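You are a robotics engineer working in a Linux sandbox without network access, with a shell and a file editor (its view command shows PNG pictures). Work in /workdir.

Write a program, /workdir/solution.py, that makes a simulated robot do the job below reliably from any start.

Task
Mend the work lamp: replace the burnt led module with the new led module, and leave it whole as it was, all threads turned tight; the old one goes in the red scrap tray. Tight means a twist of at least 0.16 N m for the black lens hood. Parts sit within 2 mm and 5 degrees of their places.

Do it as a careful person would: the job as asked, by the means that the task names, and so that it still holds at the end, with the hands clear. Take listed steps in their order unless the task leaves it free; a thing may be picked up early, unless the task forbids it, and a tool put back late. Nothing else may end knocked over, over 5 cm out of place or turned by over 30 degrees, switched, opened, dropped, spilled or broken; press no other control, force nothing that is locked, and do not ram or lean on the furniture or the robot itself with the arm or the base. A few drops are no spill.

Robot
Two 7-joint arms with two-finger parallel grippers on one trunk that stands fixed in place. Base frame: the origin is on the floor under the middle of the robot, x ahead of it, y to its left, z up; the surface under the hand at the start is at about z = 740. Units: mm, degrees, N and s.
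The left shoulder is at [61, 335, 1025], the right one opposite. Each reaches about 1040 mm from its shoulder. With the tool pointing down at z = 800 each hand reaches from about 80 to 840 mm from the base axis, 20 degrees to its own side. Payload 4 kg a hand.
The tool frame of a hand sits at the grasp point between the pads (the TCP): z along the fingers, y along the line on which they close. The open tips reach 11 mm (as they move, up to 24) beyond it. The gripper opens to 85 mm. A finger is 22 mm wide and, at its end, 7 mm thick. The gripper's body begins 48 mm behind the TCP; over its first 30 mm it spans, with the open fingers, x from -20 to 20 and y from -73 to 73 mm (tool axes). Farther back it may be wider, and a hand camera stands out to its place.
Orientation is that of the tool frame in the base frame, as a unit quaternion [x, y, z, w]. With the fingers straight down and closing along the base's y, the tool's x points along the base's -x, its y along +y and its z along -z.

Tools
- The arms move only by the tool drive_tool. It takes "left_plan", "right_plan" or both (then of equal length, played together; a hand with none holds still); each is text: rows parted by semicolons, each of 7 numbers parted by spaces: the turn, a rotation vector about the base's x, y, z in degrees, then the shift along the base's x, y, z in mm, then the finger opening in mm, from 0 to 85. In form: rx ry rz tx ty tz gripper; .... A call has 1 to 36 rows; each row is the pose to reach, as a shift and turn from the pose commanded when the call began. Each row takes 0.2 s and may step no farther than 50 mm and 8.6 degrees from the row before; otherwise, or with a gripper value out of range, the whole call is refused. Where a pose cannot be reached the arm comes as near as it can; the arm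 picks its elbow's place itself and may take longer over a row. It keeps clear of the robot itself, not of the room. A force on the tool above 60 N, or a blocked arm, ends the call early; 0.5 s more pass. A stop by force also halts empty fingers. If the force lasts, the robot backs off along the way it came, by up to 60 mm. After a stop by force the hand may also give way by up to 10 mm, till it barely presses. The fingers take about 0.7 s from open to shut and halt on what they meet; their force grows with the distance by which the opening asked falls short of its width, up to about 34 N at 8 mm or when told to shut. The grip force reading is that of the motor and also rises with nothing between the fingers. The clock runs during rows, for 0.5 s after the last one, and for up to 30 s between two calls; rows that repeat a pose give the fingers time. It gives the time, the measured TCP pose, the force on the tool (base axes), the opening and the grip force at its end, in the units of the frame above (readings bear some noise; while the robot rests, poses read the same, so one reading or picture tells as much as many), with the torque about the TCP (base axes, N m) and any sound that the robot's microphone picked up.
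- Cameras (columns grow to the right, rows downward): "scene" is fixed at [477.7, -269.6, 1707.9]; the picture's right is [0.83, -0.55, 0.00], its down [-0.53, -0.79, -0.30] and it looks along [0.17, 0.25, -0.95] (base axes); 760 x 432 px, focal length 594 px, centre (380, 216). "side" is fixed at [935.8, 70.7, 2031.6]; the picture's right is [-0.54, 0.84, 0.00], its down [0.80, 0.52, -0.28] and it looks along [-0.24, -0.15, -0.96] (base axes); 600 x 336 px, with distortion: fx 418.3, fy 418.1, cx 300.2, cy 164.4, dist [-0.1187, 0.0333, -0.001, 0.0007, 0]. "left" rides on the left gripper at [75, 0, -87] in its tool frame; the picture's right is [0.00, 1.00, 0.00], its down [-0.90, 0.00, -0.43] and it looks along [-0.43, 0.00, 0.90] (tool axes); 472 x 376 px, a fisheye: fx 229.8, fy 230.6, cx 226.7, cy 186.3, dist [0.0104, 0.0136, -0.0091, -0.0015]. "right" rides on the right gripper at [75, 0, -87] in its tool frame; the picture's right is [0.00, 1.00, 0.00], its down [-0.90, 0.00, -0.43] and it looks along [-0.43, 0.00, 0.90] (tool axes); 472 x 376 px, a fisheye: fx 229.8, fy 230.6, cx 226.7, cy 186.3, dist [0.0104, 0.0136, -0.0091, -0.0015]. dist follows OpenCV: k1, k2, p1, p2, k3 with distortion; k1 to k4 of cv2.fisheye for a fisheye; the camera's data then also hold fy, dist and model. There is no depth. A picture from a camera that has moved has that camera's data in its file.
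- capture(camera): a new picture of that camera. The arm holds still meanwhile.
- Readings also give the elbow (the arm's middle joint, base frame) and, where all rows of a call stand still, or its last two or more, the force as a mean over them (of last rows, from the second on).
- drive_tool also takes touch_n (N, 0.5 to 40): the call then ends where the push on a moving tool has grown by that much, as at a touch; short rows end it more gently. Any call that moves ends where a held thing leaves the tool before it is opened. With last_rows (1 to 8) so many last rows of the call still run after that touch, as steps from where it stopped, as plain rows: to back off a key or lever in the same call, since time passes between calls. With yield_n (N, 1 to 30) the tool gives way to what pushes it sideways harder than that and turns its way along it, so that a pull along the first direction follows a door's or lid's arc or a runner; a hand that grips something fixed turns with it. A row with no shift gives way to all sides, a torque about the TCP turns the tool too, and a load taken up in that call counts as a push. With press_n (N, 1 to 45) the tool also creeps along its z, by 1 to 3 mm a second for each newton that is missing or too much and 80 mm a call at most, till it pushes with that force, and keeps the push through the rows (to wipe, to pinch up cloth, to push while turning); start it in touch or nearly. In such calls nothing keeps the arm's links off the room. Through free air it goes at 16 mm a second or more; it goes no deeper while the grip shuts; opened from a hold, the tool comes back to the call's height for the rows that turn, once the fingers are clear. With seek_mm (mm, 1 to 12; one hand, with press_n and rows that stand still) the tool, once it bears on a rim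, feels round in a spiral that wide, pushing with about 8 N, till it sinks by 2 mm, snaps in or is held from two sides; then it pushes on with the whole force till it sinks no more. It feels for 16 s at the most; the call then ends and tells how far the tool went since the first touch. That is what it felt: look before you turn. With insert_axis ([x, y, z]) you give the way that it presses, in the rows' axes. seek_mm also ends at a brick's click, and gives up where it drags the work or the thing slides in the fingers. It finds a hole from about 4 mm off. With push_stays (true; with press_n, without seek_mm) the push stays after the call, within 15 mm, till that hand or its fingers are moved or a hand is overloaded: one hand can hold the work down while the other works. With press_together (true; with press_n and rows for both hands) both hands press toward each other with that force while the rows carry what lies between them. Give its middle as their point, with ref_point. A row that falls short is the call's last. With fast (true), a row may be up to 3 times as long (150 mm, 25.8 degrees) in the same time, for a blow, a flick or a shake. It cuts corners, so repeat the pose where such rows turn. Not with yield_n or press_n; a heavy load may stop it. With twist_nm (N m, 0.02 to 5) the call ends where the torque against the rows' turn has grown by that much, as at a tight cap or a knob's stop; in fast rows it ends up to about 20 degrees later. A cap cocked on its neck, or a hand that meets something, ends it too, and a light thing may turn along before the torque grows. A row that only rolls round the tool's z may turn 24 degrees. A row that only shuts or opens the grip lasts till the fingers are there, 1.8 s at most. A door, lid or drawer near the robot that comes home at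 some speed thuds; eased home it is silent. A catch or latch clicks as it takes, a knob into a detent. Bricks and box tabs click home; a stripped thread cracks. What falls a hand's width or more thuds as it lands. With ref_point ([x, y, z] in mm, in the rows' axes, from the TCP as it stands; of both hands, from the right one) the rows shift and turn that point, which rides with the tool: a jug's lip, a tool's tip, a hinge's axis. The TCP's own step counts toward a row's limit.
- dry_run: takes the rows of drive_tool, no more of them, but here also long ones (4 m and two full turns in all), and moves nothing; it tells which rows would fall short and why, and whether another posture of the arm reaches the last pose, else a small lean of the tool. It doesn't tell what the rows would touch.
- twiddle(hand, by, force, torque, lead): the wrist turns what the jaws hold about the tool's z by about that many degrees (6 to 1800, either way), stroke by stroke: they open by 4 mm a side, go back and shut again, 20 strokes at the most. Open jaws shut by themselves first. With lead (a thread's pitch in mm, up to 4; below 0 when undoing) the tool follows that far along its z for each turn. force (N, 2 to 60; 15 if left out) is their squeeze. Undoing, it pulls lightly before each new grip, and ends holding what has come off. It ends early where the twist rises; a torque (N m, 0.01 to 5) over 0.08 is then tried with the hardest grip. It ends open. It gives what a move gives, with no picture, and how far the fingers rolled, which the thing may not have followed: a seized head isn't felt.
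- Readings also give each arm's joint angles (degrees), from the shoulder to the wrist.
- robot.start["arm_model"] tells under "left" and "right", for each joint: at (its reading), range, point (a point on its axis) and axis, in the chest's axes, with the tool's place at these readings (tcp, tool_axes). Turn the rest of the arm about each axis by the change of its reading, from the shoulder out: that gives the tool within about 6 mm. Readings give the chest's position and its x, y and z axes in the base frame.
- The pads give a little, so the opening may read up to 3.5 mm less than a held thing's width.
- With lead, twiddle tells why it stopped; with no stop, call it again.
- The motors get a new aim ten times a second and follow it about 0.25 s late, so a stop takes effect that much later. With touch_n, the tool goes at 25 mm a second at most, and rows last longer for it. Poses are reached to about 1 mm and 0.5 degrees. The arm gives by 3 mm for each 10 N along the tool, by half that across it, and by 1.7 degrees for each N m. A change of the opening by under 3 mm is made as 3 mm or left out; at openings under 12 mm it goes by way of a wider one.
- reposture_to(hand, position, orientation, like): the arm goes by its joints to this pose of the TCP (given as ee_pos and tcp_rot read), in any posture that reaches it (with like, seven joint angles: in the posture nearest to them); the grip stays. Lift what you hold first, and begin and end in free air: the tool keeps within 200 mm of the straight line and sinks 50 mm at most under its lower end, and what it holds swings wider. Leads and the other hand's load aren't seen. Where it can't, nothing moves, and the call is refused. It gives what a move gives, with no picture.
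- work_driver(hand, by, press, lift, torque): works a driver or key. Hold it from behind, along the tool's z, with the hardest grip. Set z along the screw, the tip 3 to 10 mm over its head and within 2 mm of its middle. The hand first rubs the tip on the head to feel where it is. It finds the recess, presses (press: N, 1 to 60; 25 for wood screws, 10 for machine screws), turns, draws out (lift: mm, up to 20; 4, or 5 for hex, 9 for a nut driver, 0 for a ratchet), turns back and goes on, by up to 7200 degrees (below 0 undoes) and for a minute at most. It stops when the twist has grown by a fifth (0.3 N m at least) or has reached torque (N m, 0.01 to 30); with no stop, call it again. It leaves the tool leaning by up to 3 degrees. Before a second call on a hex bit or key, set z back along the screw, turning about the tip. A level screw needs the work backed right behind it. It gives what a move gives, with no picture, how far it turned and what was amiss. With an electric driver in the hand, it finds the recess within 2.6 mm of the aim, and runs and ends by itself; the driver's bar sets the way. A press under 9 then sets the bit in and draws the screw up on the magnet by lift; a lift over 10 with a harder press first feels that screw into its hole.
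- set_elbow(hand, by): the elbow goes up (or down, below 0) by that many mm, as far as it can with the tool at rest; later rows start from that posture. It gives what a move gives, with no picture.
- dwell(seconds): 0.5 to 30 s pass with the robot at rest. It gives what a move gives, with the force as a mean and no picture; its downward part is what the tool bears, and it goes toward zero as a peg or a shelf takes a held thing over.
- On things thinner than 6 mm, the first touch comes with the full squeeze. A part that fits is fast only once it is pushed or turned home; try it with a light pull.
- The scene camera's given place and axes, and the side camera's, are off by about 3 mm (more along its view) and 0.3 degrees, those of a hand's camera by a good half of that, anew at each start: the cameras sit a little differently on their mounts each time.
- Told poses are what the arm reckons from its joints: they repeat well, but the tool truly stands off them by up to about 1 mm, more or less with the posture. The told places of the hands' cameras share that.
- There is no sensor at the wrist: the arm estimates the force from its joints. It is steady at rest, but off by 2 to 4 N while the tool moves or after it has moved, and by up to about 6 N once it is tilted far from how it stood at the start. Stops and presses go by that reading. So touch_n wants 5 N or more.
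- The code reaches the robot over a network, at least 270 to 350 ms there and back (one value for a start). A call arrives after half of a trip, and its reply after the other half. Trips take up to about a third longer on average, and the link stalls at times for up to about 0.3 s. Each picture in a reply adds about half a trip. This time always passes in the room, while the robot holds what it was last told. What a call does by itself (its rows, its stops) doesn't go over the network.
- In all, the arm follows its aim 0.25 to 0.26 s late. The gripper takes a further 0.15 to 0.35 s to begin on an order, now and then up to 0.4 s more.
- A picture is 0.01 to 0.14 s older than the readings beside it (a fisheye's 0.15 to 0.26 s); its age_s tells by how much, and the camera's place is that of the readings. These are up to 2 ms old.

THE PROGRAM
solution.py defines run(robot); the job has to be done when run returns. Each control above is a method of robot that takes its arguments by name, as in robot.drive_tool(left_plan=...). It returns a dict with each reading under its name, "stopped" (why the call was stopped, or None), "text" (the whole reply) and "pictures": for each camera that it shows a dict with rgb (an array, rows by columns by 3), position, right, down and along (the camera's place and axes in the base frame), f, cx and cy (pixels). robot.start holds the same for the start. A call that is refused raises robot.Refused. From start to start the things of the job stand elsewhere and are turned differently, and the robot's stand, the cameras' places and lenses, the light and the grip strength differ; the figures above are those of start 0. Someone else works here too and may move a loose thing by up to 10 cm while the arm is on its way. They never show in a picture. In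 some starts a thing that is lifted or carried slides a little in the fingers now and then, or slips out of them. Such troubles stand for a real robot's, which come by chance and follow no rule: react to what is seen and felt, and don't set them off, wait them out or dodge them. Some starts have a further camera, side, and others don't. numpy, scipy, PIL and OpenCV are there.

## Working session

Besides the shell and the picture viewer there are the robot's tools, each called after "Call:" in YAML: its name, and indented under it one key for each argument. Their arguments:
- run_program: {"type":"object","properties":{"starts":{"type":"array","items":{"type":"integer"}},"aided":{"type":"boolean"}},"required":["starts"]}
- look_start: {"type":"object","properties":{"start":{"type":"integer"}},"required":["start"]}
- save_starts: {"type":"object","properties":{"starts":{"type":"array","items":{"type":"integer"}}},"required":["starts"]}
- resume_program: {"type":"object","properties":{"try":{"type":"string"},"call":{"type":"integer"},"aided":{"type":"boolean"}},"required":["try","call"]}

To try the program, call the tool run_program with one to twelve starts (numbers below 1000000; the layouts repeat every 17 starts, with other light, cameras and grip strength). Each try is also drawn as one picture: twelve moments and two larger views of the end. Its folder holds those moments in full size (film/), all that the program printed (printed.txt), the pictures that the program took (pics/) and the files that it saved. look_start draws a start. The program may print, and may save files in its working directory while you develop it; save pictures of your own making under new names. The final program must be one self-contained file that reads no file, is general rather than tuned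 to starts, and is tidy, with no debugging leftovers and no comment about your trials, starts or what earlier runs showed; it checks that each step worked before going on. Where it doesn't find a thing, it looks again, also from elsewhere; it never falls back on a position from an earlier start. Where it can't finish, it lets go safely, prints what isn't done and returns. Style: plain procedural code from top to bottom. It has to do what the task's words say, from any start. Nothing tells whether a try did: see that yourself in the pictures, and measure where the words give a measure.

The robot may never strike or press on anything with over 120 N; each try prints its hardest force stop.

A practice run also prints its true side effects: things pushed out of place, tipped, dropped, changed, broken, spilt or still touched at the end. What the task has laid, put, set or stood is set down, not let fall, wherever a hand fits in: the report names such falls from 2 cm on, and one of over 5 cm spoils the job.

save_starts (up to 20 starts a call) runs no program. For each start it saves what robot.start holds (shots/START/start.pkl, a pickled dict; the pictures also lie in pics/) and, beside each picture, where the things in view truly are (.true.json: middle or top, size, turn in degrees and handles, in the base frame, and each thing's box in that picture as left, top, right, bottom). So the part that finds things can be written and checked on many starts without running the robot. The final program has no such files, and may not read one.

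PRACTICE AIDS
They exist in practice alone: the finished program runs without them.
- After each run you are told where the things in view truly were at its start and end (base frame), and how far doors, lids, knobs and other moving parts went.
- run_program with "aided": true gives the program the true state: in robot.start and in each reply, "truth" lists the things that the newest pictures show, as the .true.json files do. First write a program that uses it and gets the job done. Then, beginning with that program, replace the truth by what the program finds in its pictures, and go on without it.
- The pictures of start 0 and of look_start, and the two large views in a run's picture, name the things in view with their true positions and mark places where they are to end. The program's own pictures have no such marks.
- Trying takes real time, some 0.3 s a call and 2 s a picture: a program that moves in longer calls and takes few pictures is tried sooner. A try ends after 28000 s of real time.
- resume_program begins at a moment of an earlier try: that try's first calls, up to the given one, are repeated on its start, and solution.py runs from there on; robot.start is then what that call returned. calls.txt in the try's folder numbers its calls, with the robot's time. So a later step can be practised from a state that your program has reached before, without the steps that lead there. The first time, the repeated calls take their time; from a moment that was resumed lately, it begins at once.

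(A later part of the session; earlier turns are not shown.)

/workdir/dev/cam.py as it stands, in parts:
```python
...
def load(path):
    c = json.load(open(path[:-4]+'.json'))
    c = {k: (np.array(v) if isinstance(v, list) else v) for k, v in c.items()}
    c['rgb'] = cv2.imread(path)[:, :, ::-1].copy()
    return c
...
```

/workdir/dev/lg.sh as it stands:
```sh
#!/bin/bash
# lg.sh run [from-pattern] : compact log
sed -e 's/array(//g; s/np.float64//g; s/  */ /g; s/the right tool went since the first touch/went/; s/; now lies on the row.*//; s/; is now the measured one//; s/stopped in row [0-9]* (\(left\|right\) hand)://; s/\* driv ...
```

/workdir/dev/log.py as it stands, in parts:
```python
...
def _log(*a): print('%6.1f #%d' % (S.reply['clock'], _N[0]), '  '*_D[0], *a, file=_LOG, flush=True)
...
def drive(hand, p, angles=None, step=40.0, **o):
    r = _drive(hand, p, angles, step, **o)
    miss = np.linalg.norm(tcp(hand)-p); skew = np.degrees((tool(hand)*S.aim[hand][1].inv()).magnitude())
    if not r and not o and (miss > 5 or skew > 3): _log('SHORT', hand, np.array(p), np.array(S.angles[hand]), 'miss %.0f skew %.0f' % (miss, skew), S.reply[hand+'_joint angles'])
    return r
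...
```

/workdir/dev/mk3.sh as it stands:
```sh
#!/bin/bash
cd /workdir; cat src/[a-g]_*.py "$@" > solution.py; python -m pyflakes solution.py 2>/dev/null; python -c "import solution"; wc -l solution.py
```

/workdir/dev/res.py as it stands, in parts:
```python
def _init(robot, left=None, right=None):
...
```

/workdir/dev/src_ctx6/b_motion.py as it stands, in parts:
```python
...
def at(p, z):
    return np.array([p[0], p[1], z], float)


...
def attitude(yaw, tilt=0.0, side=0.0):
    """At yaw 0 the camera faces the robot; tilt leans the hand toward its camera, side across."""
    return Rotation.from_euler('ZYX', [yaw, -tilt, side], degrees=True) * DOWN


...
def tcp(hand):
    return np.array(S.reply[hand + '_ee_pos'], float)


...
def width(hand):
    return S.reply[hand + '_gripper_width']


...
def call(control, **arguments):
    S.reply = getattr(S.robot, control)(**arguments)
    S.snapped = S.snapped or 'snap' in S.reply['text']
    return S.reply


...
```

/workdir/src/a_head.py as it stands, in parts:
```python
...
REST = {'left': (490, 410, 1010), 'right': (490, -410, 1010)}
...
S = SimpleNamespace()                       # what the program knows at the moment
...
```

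Call:
run_program:
  starts: [38,49,52,53,54,56,59,60,63,65]
  aided: true

```text
start 38: the program ran to its end; ended at 822 s after 334 calls; force stops 0; side effects: none; picture: runs/052_start38/film.png
truly, at the start (base frame, mm): yellow lamp body middle [604.0, -98.0, 765.0], turned -74.0 degrees; reflector middle [613.0, -130.0, 797.0], turned -74.0 degrees; lens middle [613.0, -130.0, 818.0], turned -74.0 degrees; new led module middle [686.0, 50.0, 750.0], turned -156.0 degrees; black lens hood middle [613.0, -130.0, 801.0], turned -74.0 degrees; burnt led module middle [613.0, -130.0, 788.0], turned -74.0 degrees; scrap tray top [670.0, 302.0, 744.0], turned -119.0 degrees; red scrap tray middle [670.0, 302.0, 754.0], turned -119.0 degrees
truly, at the end (base frame, mm): yellow lamp body middle [605.0, -99.0, 765.0], turned -74.0 degrees; reflector middle [614.0, -131.0, 797.0], turned -57.0 degrees; lens middle [614.0, -131.0, 818.0], turned -58.0 degrees; new led module middle [614.0, -132.0, 788.0], turned 106.0 degrees; black lens hood middle [614.0, -131.0, 801.0], turned -111.0 degrees; burnt led module middle [678.0, 311.0, 754.0], turned -58.0 degrees; scrap tray top [670.0, 302.0, 744.0], turned -119.0 degrees; red scrap tray middle [670.0, 302.0, 754.0], turned -119.0 degrees
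The lamp is mended.

start 49: the program ran to its end; ended at 847 s after 334 calls; force stops 0; side effects: none; picture: runs/052_start49/film.png
truly, at the start (base frame, mm): yellow lamp body middle [529.0, -22.0, 765.0], turned -102.0 degrees; reflector middle [522.0, -56.0, 797.0], turned -102.0 degrees; lens middle [522.0, -56.0, 818.0], turned -102.0 degrees; new led module middle [631.0, -341.0, 750.0], turned 177.0 degrees; black lens hood middle [522.0, -56.0, 801.0], turned -102.0 degrees; burnt led module middle [522.0, -56.0, 788.0], turned -102.0 degrees; scrap tray top [561.0, 134.0, 744.0], turned -88.0 degrees; red scrap tray middle [561.0, 134.0, 754.0], turned -88.0 degrees; work lamp leaflet middle [815.0, -344.0, 873.0], turned -100.0 degrees
truly, at the end (base frame, mm): yellow lamp body middle [530.0, -22.0, 765.0], turned -102.0 degrees; reflector middle [523.0, -56.0, 797.0], turned -108.0 degrees; lens middle [523.0, -56.0, 818.0], turned -108.0 degrees; new led module middle [523.0, -55.0, 788.0], turned 78.0 degrees; black lens hood middle [523.0, -55.0, 801.0], turned -132.0 degrees; burnt led module middle [569.0, 151.0, 754.0], turned -77.0 degrees; scrap tray top [559.0, 140.0, 744.0], turned -90.0 degrees; work lamp leaflet middle [815.0, -344.0, 873.0], turned -100.0 degrees; red scrap tray middle [559.0, 140.0, 754.0], turned -90.0 degrees
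truly, parts that move: light switch rocker turns from -7 (shut) to 7 (open) degrees: 7 at the start, 7 to 7 on the way, 7 at the end
The lamp is mended.

start 52: the program ran to its end; ended at 371 s after 165 calls; force stops 0; side effects: hl burnt is still touched; picture: runs/052_start52/film.png
truly, at the start (base frame, mm): yellow lamp body middle [560.0, -172.0, 765.0], turned -69.0 degrees; reflector middle [572.0, -204.0, 797.0], turned -69.0 degrees; lens middle [572.0, -204.0, 818.0], turned -69.0 degrees; new led module middle [299.0, -96.0, 750.0], turned 73.0 degrees; black lens hood middle [572.0, -204.0, 801.0], turned -69.0 degrees; burnt led module middle [572.0, -204.0, 788.0], turned -69.0 degrees; scrap tray top [390.0, 67.0, 744.0], turned -54.0 degrees; red scrap tray middle [390.0, 67.0, 754.0], turned -54.0 degrees; work lamp leaflet middle [774.0, -204.0, 873.0], turned -101.0 degrees
truly, at the end (base frame, mm): yellow lamp body middle [562.0, -172.0, 765.0], turned -69.0 degrees; reflector middle [389.0, -200.0, 755.0], turned -69.0 degrees; lens middle [389.0, -200.0, 776.0], turned -68.0 degrees; new led module middle [299.0, -96.0, 750.0], turned 73.0 degrees; black lens hood middle [568.0, -392.0, 758.0], turned -102.0 degrees; burnt led module middle [323.0, 175.0, 854.0], turned -103.0 degrees; scrap tray top [390.0, 67.0, 744.0], turned -54.0 degrees; red scrap tray middle [390.0, 67.0, 754.0], turned -54.0 degrees; work lamp leaflet middle [774.0, -204.0, 873.0], turned -101.0 degrees
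truly, parts that move: light switch rocker turns from -7 (shut) to 7 (open) degrees: 7 at the start, 7 to 7 on the way, 7 at the end
Trouble: the left hand does not reach [388.  68. 875.].
Trouble: the left hand does not reach [357. 269. 875.].
Trouble: the left hand does not reach [357. 269. 875.].
Trouble: the left hand does not reach [357. 269. 875.].
Trouble: the left hand does not reach [357. 269. 875.].
Trouble: the left hand does not reach [357. 269. 875.].
Trouble: the left hand does not reach [356. 270. 875.].
Stopped: too many attempts.
Not done: scrap old module, plug in new module, put back reflector, put back hood, put back lamp.
Trouble in letting go: the left hand does not reach [356. 270. 875.].
Trouble in letting go: the left hand does not reach [356. 270. 875.].
Trouble in letting go: the left hand does not reach [356. 270. 875.].

start 53: the program ran to its end; ended at 809 s after 324 calls; force stops 0; side effects: none; picture: runs/052_start53/film.png
truly, at the start (base frame, mm): yellow lamp body middle [510.0, -70.0, 765.0], turned -174.0 degrees; reflector middle [476.0, -73.0, 797.0], turned -174.0 degrees; lens middle [476.0, -73.0, 818.0], turned -174.0 degrees; new led module middle [663.0, -284.0, 750.0], turned -154.0 degrees; black lens hood middle [476.0, -73.0, 801.0], turned -174.0 degrees; burnt led module middle [476.0, -73.0, 788.0], turned -174.0 degrees; scrap tray top [697.0, 29.0, 744.0], turned -124.0 degrees; work lamp leaflet middle [821.0, -357.0, 873.0], turned -96.0 degrees; red scrap tray middle [697.0, 29.0, 754.0], turned -124.0 degrees
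truly, at the end (base frame, mm): yellow lamp body middle [510.0, -70.0, 765.0], turned -173.0 degrees; reflector middle [476.0, -75.0, 797.0], turned -160.0 degrees; lens middle [475.0, -75.0, 818.0], turned -160.0 degrees; new led module middle [476.0, -74.0, 788.0], turned 7.0 degrees; black lens hood middle [476.0, -74.0, 801.0], turned 163.0 degrees; burnt led module middle [711.0, 30.0, 754.0], turned 98.0 degrees; scrap tray top [697.0, 29.0, 744.0], turned -124.0 degrees; work lamp leaflet middle [821.0, -357.0, 873.0], turned -96.0 degrees
The lamp is mended.

start 54: the program ran to its end; ended at 768 s after 293 calls; force stops 0; side effects: none; picture: runs/052_start54/film.png
truly, at the start (base frame, mm): yellow lamp body middle [555.0, -85.0, 765.0], turned -113.0 degrees; reflector middle [542.0, -117.0, 797.0], turned -113.0 degrees; lens middle [542.0, -117.0, 818.0], turned -113.0 degrees; new led module middle [421.0, -361.0, 750.0], turned 148.0 degrees; black lens hood middle [542.0, -117.0, 801.0], turned -113.0 degrees; scrap tray top [448.0, 121.0, 744.0], turned -94.0 degrees; red scrap tray middle [448.0, 121.0, 754.0], turned -94.0 degrees; work lamp leaflet middle [766.0, -286.0, 873.0], turned -91.0 degrees
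truly, at the end (base frame, mm): yellow lamp body middle [560.0, -85.0, 765.0], turned -113.0 degrees; reflector middle [547.0, -117.0, 797.0], turned -102.0 degrees; lens middle [547.0, -117.0, 818.0], turned -102.0 degrees; new led module middle [547.0, -116.0, 788.0], turned -113.0 degrees; black lens hood middle [547.0, -116.0, 801.0], turned -161.0 degrees; burnt led module middle [460.0, 133.0, 754.0], turned -82.0 degrees; scrap tray top [449.0, 121.0, 744.0], turned -94.0 degrees; work lamp leaflet middle [766.0, -286.0, 873.0], turned -91.0 degrees; red scrap tray middle [449.0, 121.0, 754.0], turned -94.0 degrees; returns carton middle [865.0, 370.0, 795.0], turned -84.0 degrees
truly, parts that move: light switch rocker turns from -7 (shut) to 7 (open) degrees: 7 at the start, 7 to 7 on the way, 7 at the end
The lamp is mended.

start 56: the program ran to its end; ended at 839 s after 342 calls; force stops 0; side effects: none; picture: runs/052_start56/film.png
truly, at the start (base frame, mm): yellow lamp body middle [652.0, 99.0, 765.0], turned -118.0 degrees; reflector middle [636.0, 69.0, 797.0], turned -118.0 degrees; lens middle [636.0, 69.0, 818.0], turned -118.0 degrees; new led module middle [555.0, -129.0, 750.0], turned 168.0 degrees; black lens hood middle [636.0, 69.0, 801.0], turned -118.0 degrees; burnt led module middle [636.0, 69.0, 788.0], turned -118.0 degrees; scrap tray top [596.0, 261.0, 744.0], turned -93.0 degrees; red scrap tray middle [596.0, 261.0, 754.0], turned -93.0 degrees
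truly, at the end (base frame, mm): yellow lamp body middle [653.0, 99.0, 765.0], turned -118.0 degrees; reflector middle [637.0, 69.0, 797.0], turned -96.0 degrees; lens middle [637.0, 69.0, 818.0], turned -96.0 degrees; new led module middle [637.0, 69.0, 788.0], turned 62.0 degrees; black lens hood middle [637.0, 69.0, 801.0], turned -174.0 degrees; burnt led module middle [609.0, 289.0, 754.0], turned -61.0 degrees; scrap tray top [603.0, 276.0, 744.0], turned -98.0 degrees; red scrap tray middle [603.0, 276.0, 754.0], turned -98.0 degrees; returns carton middle [865.0, 420.0, 795.0], turned -84.0 degrees
truly, parts that move: light switch rocker turns from -7 (shut) to 7 (open) degrees: 7 at the start, 7 to 7 on the way, 7 at the end
The lamp is mended.

start 59: the program ran to its end; ended at 851 s after 347 calls; force stops 0; side effects: none; picture: runs/052_start59/film.png
truly, at the start (base frame, mm): yellow lamp body middle [564.0, -126.0, 765.0], turned -108.0 degrees; reflector middle [553.0, -158.0, 797.0], turned -108.0 degrees; lens middle [553.0, -158.0, 818.0], turned -108.0 degrees; new led module middle [670.0, -136.0, 750.0], turned -137.0 degrees; black lens hood middle [553.0, -158.0, 801.0], turned -108.0 degrees; burnt led module middle [553.0, -158.0, 788.0], turned -108.0 degrees; scrap tray top [718.0, 100.0, 744.0], turned -117.0 degrees; red scrap tray middle [718.0, 100.0, 754.0], turned -117.0 degrees
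truly, at the end (base frame, mm): yellow lamp body middle [564.0, -126.0, 765.0], turned -108.0 degrees; reflector middle [554.0, -158.0, 797.0], turned -69.0 degrees; lens middle [554.0, -158.0, 818.0], turned -68.0 degrees; new led module middle [554.0, -158.0, 788.0], turned 72.0 degrees; black lens hood middle [554.0, -158.0, 801.0], turned -125.0 degrees; burnt led module middle [728.0, 115.0, 754.0], turned -75.0 degrees; scrap tray top [718.0, 100.0, 744.0], turned -117.0 degrees
The lamp is mended.

start 60: the program ran to its end; ended at 790 s after 312 calls; force stops 0; side effects: none; picture: runs/052_start60/film.png
truly, at the start (base frame, mm): yellow lamp body middle [572.0, 31.0, 765.0], turned -79.0 degrees; reflector middle [578.0, -2.0, 797.0], turned -79.0 degrees; lens middle [578.0, -2.0, 818.0], turned -79.0 degrees; new led module middle [723.0, 22.0, 750.0], turned 34.0 degrees; black lens hood middle [578.0, -2.0, 801.0], turned -79.0 degrees; burnt led module middle [578.0, -2.0, 788.0], turned -79.0 degrees; scrap tray top [732.0, 173.0, 744.0], turned -70.0 degrees; red scrap tray middle [732.0, 173.0, 754.0], turned -70.0 degrees
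truly, at the end (base frame, mm): yellow lamp body middle [575.0, 34.0, 765.0], turned -79.0 degrees; reflector middle [582.0, 2.0, 797.0], turned -49.0 degrees; lens middle [582.0, 2.0, 818.0], turned -43.0 degrees; new led module middle [582.0, 1.0, 788.0], turned 101.0 degrees; black lens hood middle [582.0, 1.0, 801.0], turned -117.0 degrees; burnt led module middle [739.0, 187.0, 754.0], turned -68.0 degrees; scrap tray top [732.0, 173.0, 744.0], turned -70.0 degrees; red scrap tray middle [732.0, 173.0, 754.0], turned -70.0 degrees
The lamp is mended.

start 63: the program ran to its end; ended at 892 s after 372 calls; force stops 0; side effects: none; picture: runs/052_start63/film.png
truly, at the start (base frame, mm): yellow lamp body middle [501.0, -2.0, 765.0], turned -91.0 degrees; reflector middle [500.0, -36.0, 797.0], turned -91.0 degrees; lens middle [500.0, -36.0, 818.0], turned -91.0 degrees; new led module middle [480.0, -205.0, 750.0], turned -57.0 degrees; black lens hood middle [500.0, -36.0, 801.0], turned -91.0 degrees; burnt led module middle [500.0, -36.0, 788.0], turned -91.0 degrees; scrap tray top [624.0, 236.0, 744.0], turned -115.0 degrees; red scrap tray middle [624.0, 236.0, 754.0], turned -115.0 degrees; work lamp leaflet middle [779.0, -95.0, 873.0], turned -78.0 degrees
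truly, at the end (base frame, mm): yellow lamp body middle [510.0, 2.0, 765.0], turned -91.0 degrees; reflector middle [510.0, -31.0, 797.0], turned -45.0 degrees; lens middle [510.0, -32.0, 818.0], turned -46.0 degrees; new led module middle [510.0, -31.0, 788.0], turned 89.0 degrees; black lens hood middle [510.0, -32.0, 801.0], turned 135.0 degrees; burnt led module middle [644.0, 225.0, 754.0], turned 115.0 degrees; scrap tray top [624.0, 236.0, 744.0], turned -115.0 degrees; red scrap tray middle [624.0, 236.0, 754.0], turned -115.0 degrees
Trouble: the hood slipped out of the right hand.
The lamp is mended.

start 65: the program ran to its end; ended at 861 s after 347 calls; force stops 0; side effects: none; picture: runs/052_start65/film.png
truly, at the start (base frame, mm): yellow lamp body middle [626.0, -148.0, 765.0], turned -102.0 degrees; reflector middle [618.0, -182.0, 797.0], turned -102.0 degrees; lens middle [618.0, -182.0, 818.0], turned -102.0 degrees; new led module middle [663.0, -304.0, 750.0], turned 154.0 degrees; black lens hood middle [618.0, -182.0, 801.0], turned -102.0 degrees; burnt led module middle [618.0, -182.0, 788.0], turned -102.0 degrees; scrap tray top [712.0, 146.0, 744.0], turned -51.0 degrees; red scrap tray middle [712.0, 146.0, 754.0], turned -51.0 degrees
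truly, at the end (base frame, mm): yellow lamp body middle [626.0, -149.0, 765.0], turned -102.0 degrees; reflector middle [620.0, -181.0, 797.0], turned -78.0 degrees; lens middle [620.0, -181.0, 818.0], turned -78.0 degrees; new led module middle [619.0, -182.0, 788.0], turned 78.0 degrees; black lens hood middle [619.0, -182.0, 801.0], turned -130.0 degrees; burnt led module middle [720.0, 156.0, 754.0], turned -71.0 degrees; scrap tray top [712.0, 146.0, 744.0], turned -51.0 degrees; red scrap tray middle [712.0, 146.0, 754.0], turned -51.0 degrees; work lamp leaflet middle [874.0, -286.0, 873.0], turned -76.0 degrees
The lamp is mended.
```

```bash
cd /workdir; dev/lg.sh 052_start52 'pull_old_module' | head -32 | cut -c1-200; awk '$1>=84 && $1<=108' runs/052_start52/joints.txt
```

```text
 240.2 #69 pull_old_module
 240.2 #69 hold_lamp
 244.2 #72 examine_socket right -> ([ 573.2, -202.3, 0. ]), 'true', [ 574.2, -202.7, 0. ]))
 244.2 #72 uppermost . [ 561. -170.6 -68.9] -> old module
 260.1 #80 grasp right lamp -> ([ 577.4, -214.2, 766.9]), 58, 36)
 271.0 #87 grasp left old module -> ([ 567.7, -188.2, 812.5]), 20.2, 36)
 274.0 #88 {} left [ 568. -188.7 840.5] F [-2.8, 2.1, -2.3] w 20.2 ['heard: pop']
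 275.5 #89 held left old module [ -12.8 -0.2 26.4 -179.7 1. ] at [ 568. -189. 840.]
 287.8 #94 held left old module [ -12.9 0.4 25.8 -179.1 60. ] at [336. 113. 876.]
 288.8 #96 examine left tray -> ([391. , 67.8, 125.6]), 'true', ([390, 67, 754], -54, 0))
 293.9 #98 held left old module [ -12.4 0.2 26. -105. 60. ] at [360. 90. 875.]
 293.9 #98 SHORT left [388.1 68. 875. ] [-4. 0. 0.] miss 36 skew 73 [1, 89.2, -119.8, 112.1, -102.2, -117.4, 175.2]
 294.9 #99 SHORT left [388.1 68. 875. ] [-4. 0. 0.] miss 36 skew 73 [1, 89.2, -119.7, 112.1, -102.3, -117.4, 175.2]
 296.0 #100 SHORT left [388.1 68. 875. ] [-4. 0. 0.] miss 37 skew 72 [1, 89.2, -119.8, 112.3, -102.4, -117.3, 175.4]
 297.1 #101 SHORT left [388.1 68. 875. ] [-4. 0. 0.] miss 37 skew 72 [1.1, 89.2, -119.8, 112.4, -102.5, -117.3, 175.7]
 298.1 #102 SHORT left [388.1 68. 875. ] [-4. 0. 0.] miss 38 skew 72 [1.2, 89.1, -119.7, 112.5, -102.6, -117.2, 175.5]
 298.1 #102 !! TROUBLE the left hand does not reach [388. 68. 875.]
 298.1 #102 get_clear
 299.3 #103 held left old module [ -12.5 0. 26.3 -177.8 60. ] at [357. 89. 875.]
 301.2 #104 set_down left
 302.4 #105 SHORT left [357.4 269.2 875. ] [ 67.8 -60. 0. ] miss 171 skew 57 [-1, 91.3, -122.9, 114.8, -102.7, -117.5, 175.6]
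 303.5 #106 SHORT left [357.4 269.2 875. ] [ 67.8 -60. 0. ] miss 163 skew 55 [-3, 92.9, -125.4, 116.7, -103.1, -117.3, 175.5]
 304.6 #107 SHORT left [357.4 269.2 875. ] [ 67.8 -60. 0. ] miss 159 skew 53 [-4, 93.9, -126.7, 117.8, -103.3, -117.3, 175.5]
 305.6 #108 SHORT left [357.4 269.2 875. ] [ 67.8 -60. 0. ] miss 154 skew 52 [-5, 94.9, -128.2, 118.7, -103.5, -117.5, 175.4]
 306.7 #109 SHORT left [357.4 269.2 875. ] [ 67.8 -60. 0. ] miss 151 skew 51 [-6, 95.5, -128.9, 119.5, -103.8, -117.1, 175.7]
 306.7 #109 !! TROUBLE the left hand does not reach [357. 269. 875.]
 306.7 #109 get_clear
 308.9 #111 set_down left
 310.1 #112 SHORT left [357.2 269.3 875. ] [ 68.6 -60. 0. ] miss 148 skew 50 [-6.6, 96.3, -130.1, 120.3, -103.9, -117.3, 175.3]
 311.1 #113 SHORT left [357.2 269.3 875. ] [ 68.6 -60. 0. ] miss 145 skew 49 [-7.4, 96.6, -130.6, 120.5, -104.4, -117.1, 175.7]
 312.3 #114 SHORT left [357.2 269.3 875. ] [ 68.6 -60. 0. ] miss 143 skew 48 [-7.9, 97.5, -131.8, 121.1, -104.4, -117.3, 175.3]
 313.4 #115 SHORT left [357.2 269.3 875. ] [ 68.6 -60. 0. ] miss 140 skew 47 [-8.9, 98, -132.5, 121.8, -104.7, -116.9, 175.6]
84 left [ 569. -188.  812.] [111. -60.   0.] [ -4.  89. -75.  95. -40. -25. 122.] [ 479.  370. 1037.] w 36.7
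85 left [ 569. -188.  812.] [111. -60.   0.] [ -4.  89. -75.  95. -40. -25. 122.] [ 479.  370. 1037.] w 36.7
86 left [ 567. -188.  812.] [111. -60.   0.] [ -4.  88. -75.  95. -40. -25. 122.] [ 479.  367. 1043.] w 36.7
87 left [ 568. -188.  812.] [111. -60.   0.] [ -4.  88. -75.  95. -40. -25. 122.] [ 479.  367. 1043.] w 20.2
88 left [ 568. -189.  840.] [111. -60.   0.] [ -4.  84. -75.  96. -45. -24. 122.] [ 477.  367. 1072.] w 20.2
89 right [ 578. -214.  767.] [111.  32.   0.] [ -3.  58.   1.  77. -33.  65. -45.] [ 415. -356. 1249.] w 85.3
90 right [ 578. -214.  874.] [111.  32.   0.] [ -3.  48.   2.  74. -31.  75. -52.] [ 374. -351. 1304.] w 85.3
91 right [ 490. -409. 1009.] [90.  0.  0.] [  3.  20.  20.  90.  -7.  71. -72.] [ 204. -327. 1420.] w 85.3
92 left [ 567. -188.  876.] [111. -60.   0.] [ -4.  79. -75.  96. -51. -24. 123.] [ 471.  366. 1110.] w 20.2
93 left [357.  86. 875.] [138.  -5.   0.] [ -10.   50.  -81.  116. -120.  -64.  124.] [ 370.  394. 1302.] w 20.2
94 left [336. 113. 876.] [141.   0.   0.] [ -11.   49.  -82.  117. -125.  -67.  124.] [ 366.  401. 1305.] w 20.2
95 left [337. 113. 870.] [141.   0.   0.] [ -11.   50.  -81.  117. -125.  -66.  123.] [ 369.  399. 1302.] w 20.2
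97 left [336. 113. 876.] [141.   0.   0.] [ -11.   49.  -82.  117. -125.  -67.  124.] [ 366.  401. 1305.] w 20.2
98 left [360.  90. 875.] [-4.  0.  0.] [   1.   89. -120.  112. -102. -117.  175.] [ 481.  338. 1036.] w 20.2
99 left [360.  90. 875.] [-4.  0.  0.] [   1.   89. -120.  112. -102. -117.  175.] [ 481.  338. 1036.] w 20.2
100 left [359.  90. 875.] [-4.  0.  0.] [   1.   89. -120.  112. -102. -117.  175.] [ 481.  337. 1036.] w 20.2
101 left [358.  90. 875.] [-4.  0.  0.] [   1.   89. -120.  112. -102. -117.  176.] [ 481.  337. 1037.] w 20.2
102 left [357.  89. 875.] [-4.  0.  0.] [   1.   89. -120.  112. -103. -117.  176.] [ 481.  336. 1037.] w 20.2
103 right [ 490. -409. 1043.] [90.  0.  0.] [  4.  18.  20.  86.  -7.  77. -73.] [ 195. -327. 1423.] w 85.3
104 right [ 491. -409. 1010.] [90.  0.  0.] [  4.  20.  20.  90.  -7.  72. -72.] [ 205. -327. 1420.] w 85.3
105 left [355.  98. 875.] [ 68. -60.   0.] [  -1.   91. -123.  115. -103. -118.  176.] [ 480.  353. 1021.] w 20.2
106 left [353. 106. 875.] [ 68. -60.   0.] [  -3.   93. -125.  117. -103. -117.  176.] [ 479.  368. 1008.] w 20.2
107 left [351. 111. 875.] [ 68. -60.   0.] [  -4.   94. -127.  118. -103. -117.  176.] [ 478.  375. 1002.] w 20.2
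108 left [351. 115. 875.] [ 68. -60.   0.] [  -5.   95. -128.  119. -104. -118.  175.] [477. 382. 994.] w 20.2
```

```bash
cd /workdir; for s in 56 49; do dev/lg.sh 052_start$s | grep -e 'tray' -e 'grasp left lamp' -e shift_lamp | cut -c1-170; echo; done
```

```text
 46.6 #23 shift_lamp [639.5 41. -87.8]
 67.3 #33 grasp left lamp 58 -> ([658.4, 112.4, 778.8]), 58.1, 35.3)
 130.2 #69 grasp left lamp -> ([637.1, 89.5, 765.2]), 58.1, 35.3)
 355.2 #134 examine left tray -> ([602. , 275.9, 81.7]), 'true', ([603, 276, 754], -98, 0))
 364.6 #139 confirm left tray -> ('true', ([603, 276, 754], -98, 0))
 378.8 #147 examine left tray -> ([602.1, 275.7, 81.6]), 'true', ([603, 276, 754], -98, 0))
 587.2 #259 grasp left lamp -> ([639.4, 91. , 764.1]), 58.1, 35.4)
 798.7 #322 shift_lamp [ 650.7 98.1 -118. ]
 823.4 #333 grasp left lamp 58 -> ([642.6, 60.7, 779. ]), 58.1, 35.8)
 839.0 #342 END {'lamp': ([653, 99, 765], -118, 0), 'tray': ([603, 276, 754], -98, 0), 'hood': ([637, 69, 801], -174, 0), 'reflector': ([637, 69, 797], -96, 0), 'new modu

 46.2 #22 shift_lamp [ 517.9 -84.6 -102.6]
 102.9 #54 grasp left lamp -> ([530.7, -35.8, 764.6]), 58, 43.3)
 326.7 #117 examine left tray -> ([560.5, 137.8, 90.8]), 'true', ([560, 138, 754], -89, 0))
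 336.1 #122 confirm left tray -> ('true', ([560, 138, 754], -89, 0))
 350.4 #130 examine left tray -> ([560.5, 137.5, 90.9]), 'true', ([560, 138, 754], -89, 0))
 590.9 #254 grasp left lamp -> ([533.5, -35.8, 764.1]), 58, 43.2)
 813.0 #316 shift_lamp [ 528.5 -24.4 -102.8]
 846.4 #334 END {'lamp': ([530, -22, 765], -102, 0), 'tray': ([559, 140, 754], -90, 0), 'hood': ([523, -55, 801], -132, 0), 'reflector': ([523, -56, 797], -108, 0), 'new 
```

View /workdir/runs/052_start56/film.png

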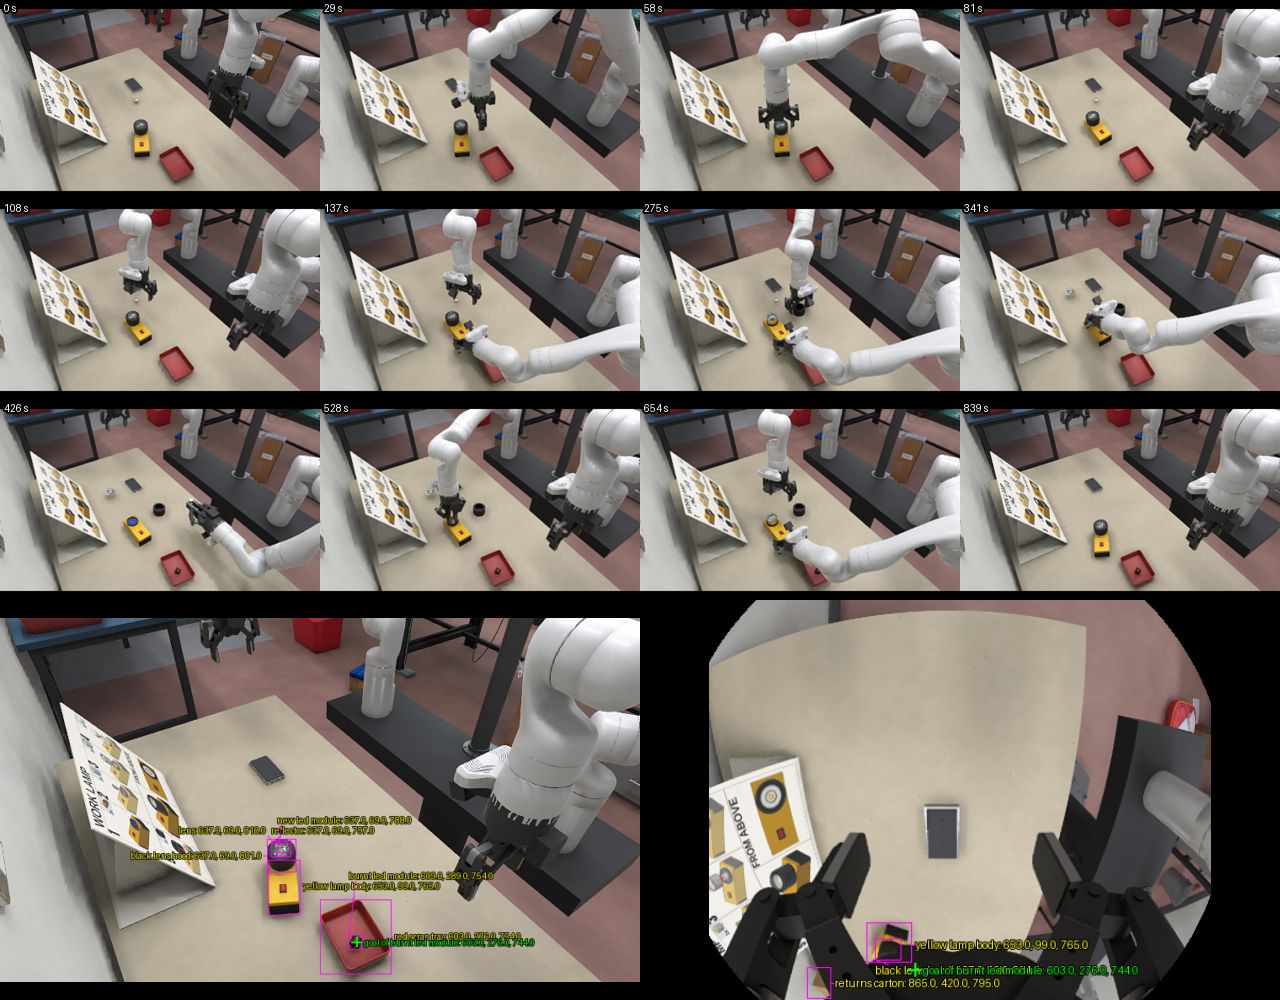

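```bash
cd /workdir; grep left runs/052_start52/joints.txt | head -22; python - <<'E'
import glob,re,numpy as np
for f in sorted(glob.glob('/workdir/runs/0[45]*/joints.txt'))+sorted(glob.glob('/workdir/runs/03[5-9]*/joints.txt')):
    out=[];last={}
    for l in open(f):
        m=re.match(r'(\d+) (\w+) \[(.*?)\] \[(.*?)\] \[(.*?)\]',l)
        if not m: continue
        j=np.array(m[5].split(),float); a=np.array(m[4].split(),float)
        s=(j[5]<0, j[5]<0 and abs(a[1:]).max()<30)
        if s!=last.get(m[2],(False,False)): out.append('%s%s:%s'%(m[2][0],m[1],'UPRIGHT-NEG' if s[1] else 'neg' if s[0] else 'ok'))
        last[m[2]]=s
    if out: print(f.split('/')[-2],' '.join(out)[:200])
E
python - <<'E'
import pickle
s=pickle.load(open('/workdir/shots/0/start.pkl','rb'))
for h in ('left','right'):
    m=s['arm_model'][h]; print(h, {k:v for k,v in m.items() if k!='joints'} if isinstance(m,dict) else None)
    for j in m['joints']: print('  ',j)
E
```

```text
4 left [ 490.  410. 1009.] [90.  0.  0.] [ -8.  19.   3.  90.  -2.  71. 102.] [ 198.  356. 1421.] w 85.3
6 left [ 580.  131. 1010.] [90.  0.  0.] [21. 36. -0. 63.  0. 81. 69.] [ 292.  249. 1366.] w 85.3
8 left [ 490.  409. 1010.] [90.  0.  0.] [ -8.  19.   4.  90.  -2.  71. 102.] [ 198.  354. 1422.] w 85.3
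29 left [ 545. -128.  875.] [111. -60.   0.] [-13.  82. -79. 107. -47. -28. 123.] [ 463.  431. 1091.] w 85.3
30 left [ 542. -127.  814.] [111. -60.   0.] [-12.  91. -78. 106. -38. -29. 123.] [ 469.  432. 1027.] w 85.3
32 left [ 543. -127.  764.] [111. -60.   0.] [-13.  98. -76. 104. -32. -29. 124.] [465. 432. 976.] w 85.3
33 left [ 543. -127.  764.] [111. -60.   0.] [-13.  97. -76. 104. -32. -29. 124.] [466. 432. 978.] w 58.0
81 left [ 544. -126.  764.] [111. -60.   0.] [-13.  98. -76. 104. -30. -28. 123.] [465. 434. 975.] w 85.3
82 left [ 544. -125.  838.] [111. -60.   0.] [-13.  87. -77. 107. -40. -28. 121.] [ 467.  434. 1053.] w 85.3
83 left [ 569. -188.  838.] [111. -60.   0.] [ -4.  86. -76.  96. -44. -25. 122.] [ 477.  370. 1062.] w 36.7
84 left [ 569. -188.  812.] [111. -60.   0.] [ -4.  89. -75.  95. -40. -25. 122.] [ 479.  370. 1037.] w 36.7
85 left [ 569. -188.  812.] [111. -60.   0.] [ -4.  89. -75.  95. -40. -25. 122.] [ 479.  370. 1037.] w 36.7
86 left [ 567. -188.  812.] [111. -60.   0.] [ -4.  88. -75.  95. -40. -25. 122.] [ 479.  367. 1043.] w 36.7
87 left [ 568. -188.  812.] [111. -60.   0.] [ -4.  88. -75.  95. -40. -25. 122.] [ 479.  367. 1043.] w 20.2
88 left [ 568. -189.  840.] [111. -60.   0.] [ -4.  84. -75.  96. -45. -24. 122.] [ 477.  367. 1072.] w 20.2
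92 left [ 567. -188.  876.] [111. -60.   0.] [ -4.  79. -75.  96. -51. -24. 123.] [ 471.  366. 1110.] w 20.2
93 left [357.  86. 875.] [138.  -5.   0.] [ -10.   50.  -81.  116. -120.  -64.  124.] [ 370.  394. 1302.] w 20.2
94 left [336. 113. 876.] [141.   0.   0.] [ -11.   49.  -82.  117. -125.  -67.  124.] [ 366.  401. 1305.] w 20.2
95 left [337. 113. 870.] [141.   0.   0.] [ -11.   50.  -81.  117. -125.  -66.  123.] [ 369.  399. 1302.] w 20.2
97 left [336. 113. 876.] [141.   0.   0.] [ -11.   49.  -82.  117. -125.  -67.  124.] [ 366.  401. 1305.] w 20.2
98 left [360.  90. 875.] [-4.  0.  0.] [   1.   89. -120.  112. -102. -117.  175.] [ 481.  338. 1036.] w 20.2
99 left [360.  90. 875.] [-4.  0.  0.] [   1.   89. -120.  112. -102. -117.  175.] [ 481.  338. 1036.] w 20.2
041_start24 l361:neg l415:ok l440:neg l475:ok
044_start1 l215:neg l273:ok
044_start32 r244:neg
047_start8 r52:neg r58:ok r69:neg r74:ok
050_start16 r383:neg r388:ok
051_start38 l50:neg l116:ok l319:neg l353:ok l369:neg l388:ok l402:neg l438:ok
051_start41 l29:neg l91:ok
051_start49 r601:neg r604:ok
052_start38 l50:neg l119:ok l243:neg l315:ok
052_start52 l29:neg l93:UPRIGHT-NEG l105:neg
left {'at': [7.53, 19.86, -30.54, 78.65, 10.01, 84.18, 142.44], 'range': [[-175.0, 175.0], [-126.0, 126.0], [-175.0, 175.0], [2.0, 145.0], [-175.0, 175.0], [-117.0, 117.0], [-175.0, 175.0]], 'point': [[60.0, 330.0, -128.4], [60.7, 335.3, 0.0], [132.4, 332.3, 197.9], [199.5, 317.9, 396.8], [360.1, 186.4, 376.7], [443.5, 121.9, 365.9], [443.3, 121.9, 198.5]], 'axis': [[0.0, 0.0, -1.0], [0.1311, 0.9914, 0.0], [0.3368, -0.0445, 0.9405], [0.5867, 0.7912, -0.1726], [0.7883, -0.6068, -0.1018], [0.61, 0.7924, 0.0002], [-0.0002, 0.0004, -1.0]], 'slides': [False, False, False, False, False, False, False], 'tcp': [443.3, 121.9, 56.4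], 'tool_axes': [[-1.0, 0.0004, 0.0002], [0.0004, 1.0, 0.0004], [-0.0002, 0.0004, -1.0]]}Traceback (most recent call last):
  File "<stdin>", line 5, in <module>
KeyError: 'joints'
```

```bash
cd /workdir; cat > dev/r1.py <<'E'

def run(robot):
    _init(robot)
    _log('start', S.reply['left_joint angles'], tcp('left'), S.angles['left'])
    for z in (950, 1010):
        try:
            drive('left', at(tcp('left'), z))
            t = S.reply['clock']
            r = call('reposture_to', hand='left', position=list(REST['left']), orientation=list(attitude(90).as_quat()), like=[0, 20, 0, 90, 0, 70, 100])
            _log(r['text'][:400], r['clock'] - t, r['left_joint angles'], width('left'))
            break
        except robot.Refused as e:
            _log('refused', e)
    print(open('log.txt').read()[-900:])
E
dev/mk3.sh dev/log.py dev/res.py dev/r1.py
```

```text
1670 solution.py
```

Call:
resume_program:
  try: "052_start52"
  call: 92
  aided: true

```text
start 52: the program ran to its end; ended at 286 s after 4 calls; force stops 0; side effects: hl burnt is still touched; picture: runs/053_start52/film.png
truly, at the start (base frame, mm): yellow lamp body middle [560.0, -172.0, 765.0], turned -69.0 degrees; reflector middle [572.0, -204.0, 797.0], turned -69.0 degrees; lens middle [572.0, -204.0, 818.0], turned -69.0 degrees; new led module middle [299.0, -96.0, 750.0], turned 73.0 degrees; black lens hood middle [572.0, -204.0, 801.0], turned -69.0 degrees; burnt led module middle [572.0, -204.0, 788.0], turned -69.0 degrees; scrap tray top [390.0, 67.0, 744.0], turned -54.0 degrees; red scrap tray middle [390.0, 67.0, 754.0], turned -54.0 degrees; work lamp leaflet middle [774.0, -204.0, 873.0], turned -101.0 degrees
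truly, at the end (base frame, mm): yellow lamp body middle [562.0, -172.0, 765.0], turned -69.0 degrees; reflector middle [389.0, -200.0, 755.0], turned -69.0 degrees; lens middle [389.0, -200.0, 776.0], turned -68.0 degrees; new led module middle [299.0, -96.0, 750.0], turned 73.0 degrees; black lens hood middle [568.0, -392.0, 758.0], turned -102.0 degrees; burnt led module middle [574.0, -204.0, 984.0], turned -69.0 degrees; scrap tray top [390.0, 67.0, 744.0], turned -54.0 degrees; work lamp leaflet middle [774.0, -204.0, 873.0], turned -101.0 degrees; red scrap tray middle [390.0, 67.0, 754.0], turned -54.0 degrees
truly, parts that move: light switch rocker turns from -7 (shut) to 7 (open) degrees: 7 at the start, 7 to 7 on the way, 7 at the end
 281.4 #0  start [-3.6, 79.2, -75.0, 95.9, -50.7, -23.5, 123.1] [ 567.4 -188.5  875.4] [110.6 -59.9  -0.2]
 282.7 #1  refused it found no way there; nothing moved
 285.1 #2  refused it found no way there; nothing moved
```

Call:
resume_program:
  try: "052_start52"
  call: 94
  aided: true

```text
start 52: the program ran to its end; ended at 292 s after 4 calls; force stops 0; side effects: hl burnt is still touched; picture: runs/054_start52/film.png
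truly, at the start (base frame, mm): yellow lamp body middle [560.0, -172.0, 765.0], turned -69.0 degrees; reflector middle [572.0, -204.0, 797.0], turned -69.0 degrees; lens middle [572.0, -204.0, 818.0], turned -69.0 degrees; new led module middle [299.0, -96.0, 750.0], turned 73.0 degrees; black lens hood middle [572.0, -204.0, 801.0], turned -69.0 degrees; burnt led module middle [572.0, -204.0, 788.0], turned -69.0 degrees; scrap tray top [390.0, 67.0, 744.0], turned -54.0 degrees; red scrap tray middle [390.0, 67.0, 754.0], turned -54.0 degrees; work lamp leaflet middle [774.0, -204.0, 873.0], turned -101.0 degrees
truly, at the end (base frame, mm): yellow lamp body middle [562.0, -172.0, 765.0], turned -69.0 degrees; reflector middle [389.0, -200.0, 755.0], turned -69.0 degrees; lens middle [389.0, -200.0, 776.0], turned -68.0 degrees; new led module middle [299.0, -96.0, 750.0], turned 73.0 degrees; black lens hood middle [568.0, -392.0, 758.0], turned -102.0 degrees; burnt led module middle [327.0, 120.0, 982.0], turned -38.0 degrees; scrap tray top [390.0, 67.0, 744.0], turned -54.0 degrees; red scrap tray middle [390.0, 67.0, 754.0], turned -54.0 degrees; work lamp leaflet middle [774.0, -204.0, 873.0], turned -101.0 degrees
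 287.8 #0  start [-11.1, 49.1, -81.6, 117.1, -125.4, -67.0, 123.7] [336.  113.  875.7] [141.    0.1  -0.2]
 289.7 #1  refused it found no way there; nothing moved
 291.3 #2  refused it found no way there; nothing moved
```

Call:
resume_program:
  try: "052_start52"
  call: 102
  aided: true

```text
start 52: the program ran to its end; ended at 302 s after 4 calls; force stops 0; side effects: hl burnt is still touched; picture: runs/055_start52/film.png
truly, at the start (base frame, mm): yellow lamp body middle [560.0, -172.0, 765.0], turned -69.0 degrees; reflector middle [572.0, -204.0, 797.0], turned -69.0 degrees; lens middle [572.0, -204.0, 818.0], turned -69.0 degrees; new led module middle [299.0, -96.0, 750.0], turned 73.0 degrees; black lens hood middle [572.0, -204.0, 801.0], turned -69.0 degrees; burnt led module middle [572.0, -204.0, 788.0], turned -69.0 degrees; scrap tray top [390.0, 67.0, 744.0], turned -54.0 degrees; red scrap tray middle [390.0, 67.0, 754.0], turned -54.0 degrees; work lamp leaflet middle [774.0, -204.0, 873.0], turned -101.0 degrees
truly, at the end (base frame, mm): yellow lamp body middle [562.0, -172.0, 765.0], turned -69.0 degrees; reflector middle [389.0, -200.0, 755.0], turned -69.0 degrees; lens middle [389.0, -200.0, 776.0], turned -68.0 degrees; new led module middle [299.0, -96.0, 750.0], turned 73.0 degrees; black lens hood middle [568.0, -392.0, 758.0], turned -102.0 degrees; burnt led module middle [357.0, 102.0, 915.0], turned -109.0 degrees; scrap tray top [390.0, 67.0, 744.0], turned -54.0 degrees; red scrap tray middle [390.0, 67.0, 754.0], turned -54.0 degrees; work lamp leaflet middle [774.0, -204.0, 873.0], turned -101.0 degrees
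 298.1 #0  start [1.2, 89.1, -119.7, 112.5, -102.6, -117.2, 175.5] [356.9  89.3 875. ] [67.8  0.3 -0.6]
 300.2 #1  SHORT left [356.9  89.3 950. ] [67.8  0.3 -0.6] miss 38 skew 0 [1.2, 84.2, -121.6, 109.9, -106.9, -117.4, 175.5]
 300.2 #1  refused it found no way there; nothing moved
 301.8 #2  SHORT left [ 355.3   89.4 1010. ] [67.8  0.3 -0.6] miss 69 skew 1 [1.3, 80.4, -123.0, 107.8, -110.2, -117.7, 175.2]
 301.8 #2  refused it found no way there; nothing moved
```

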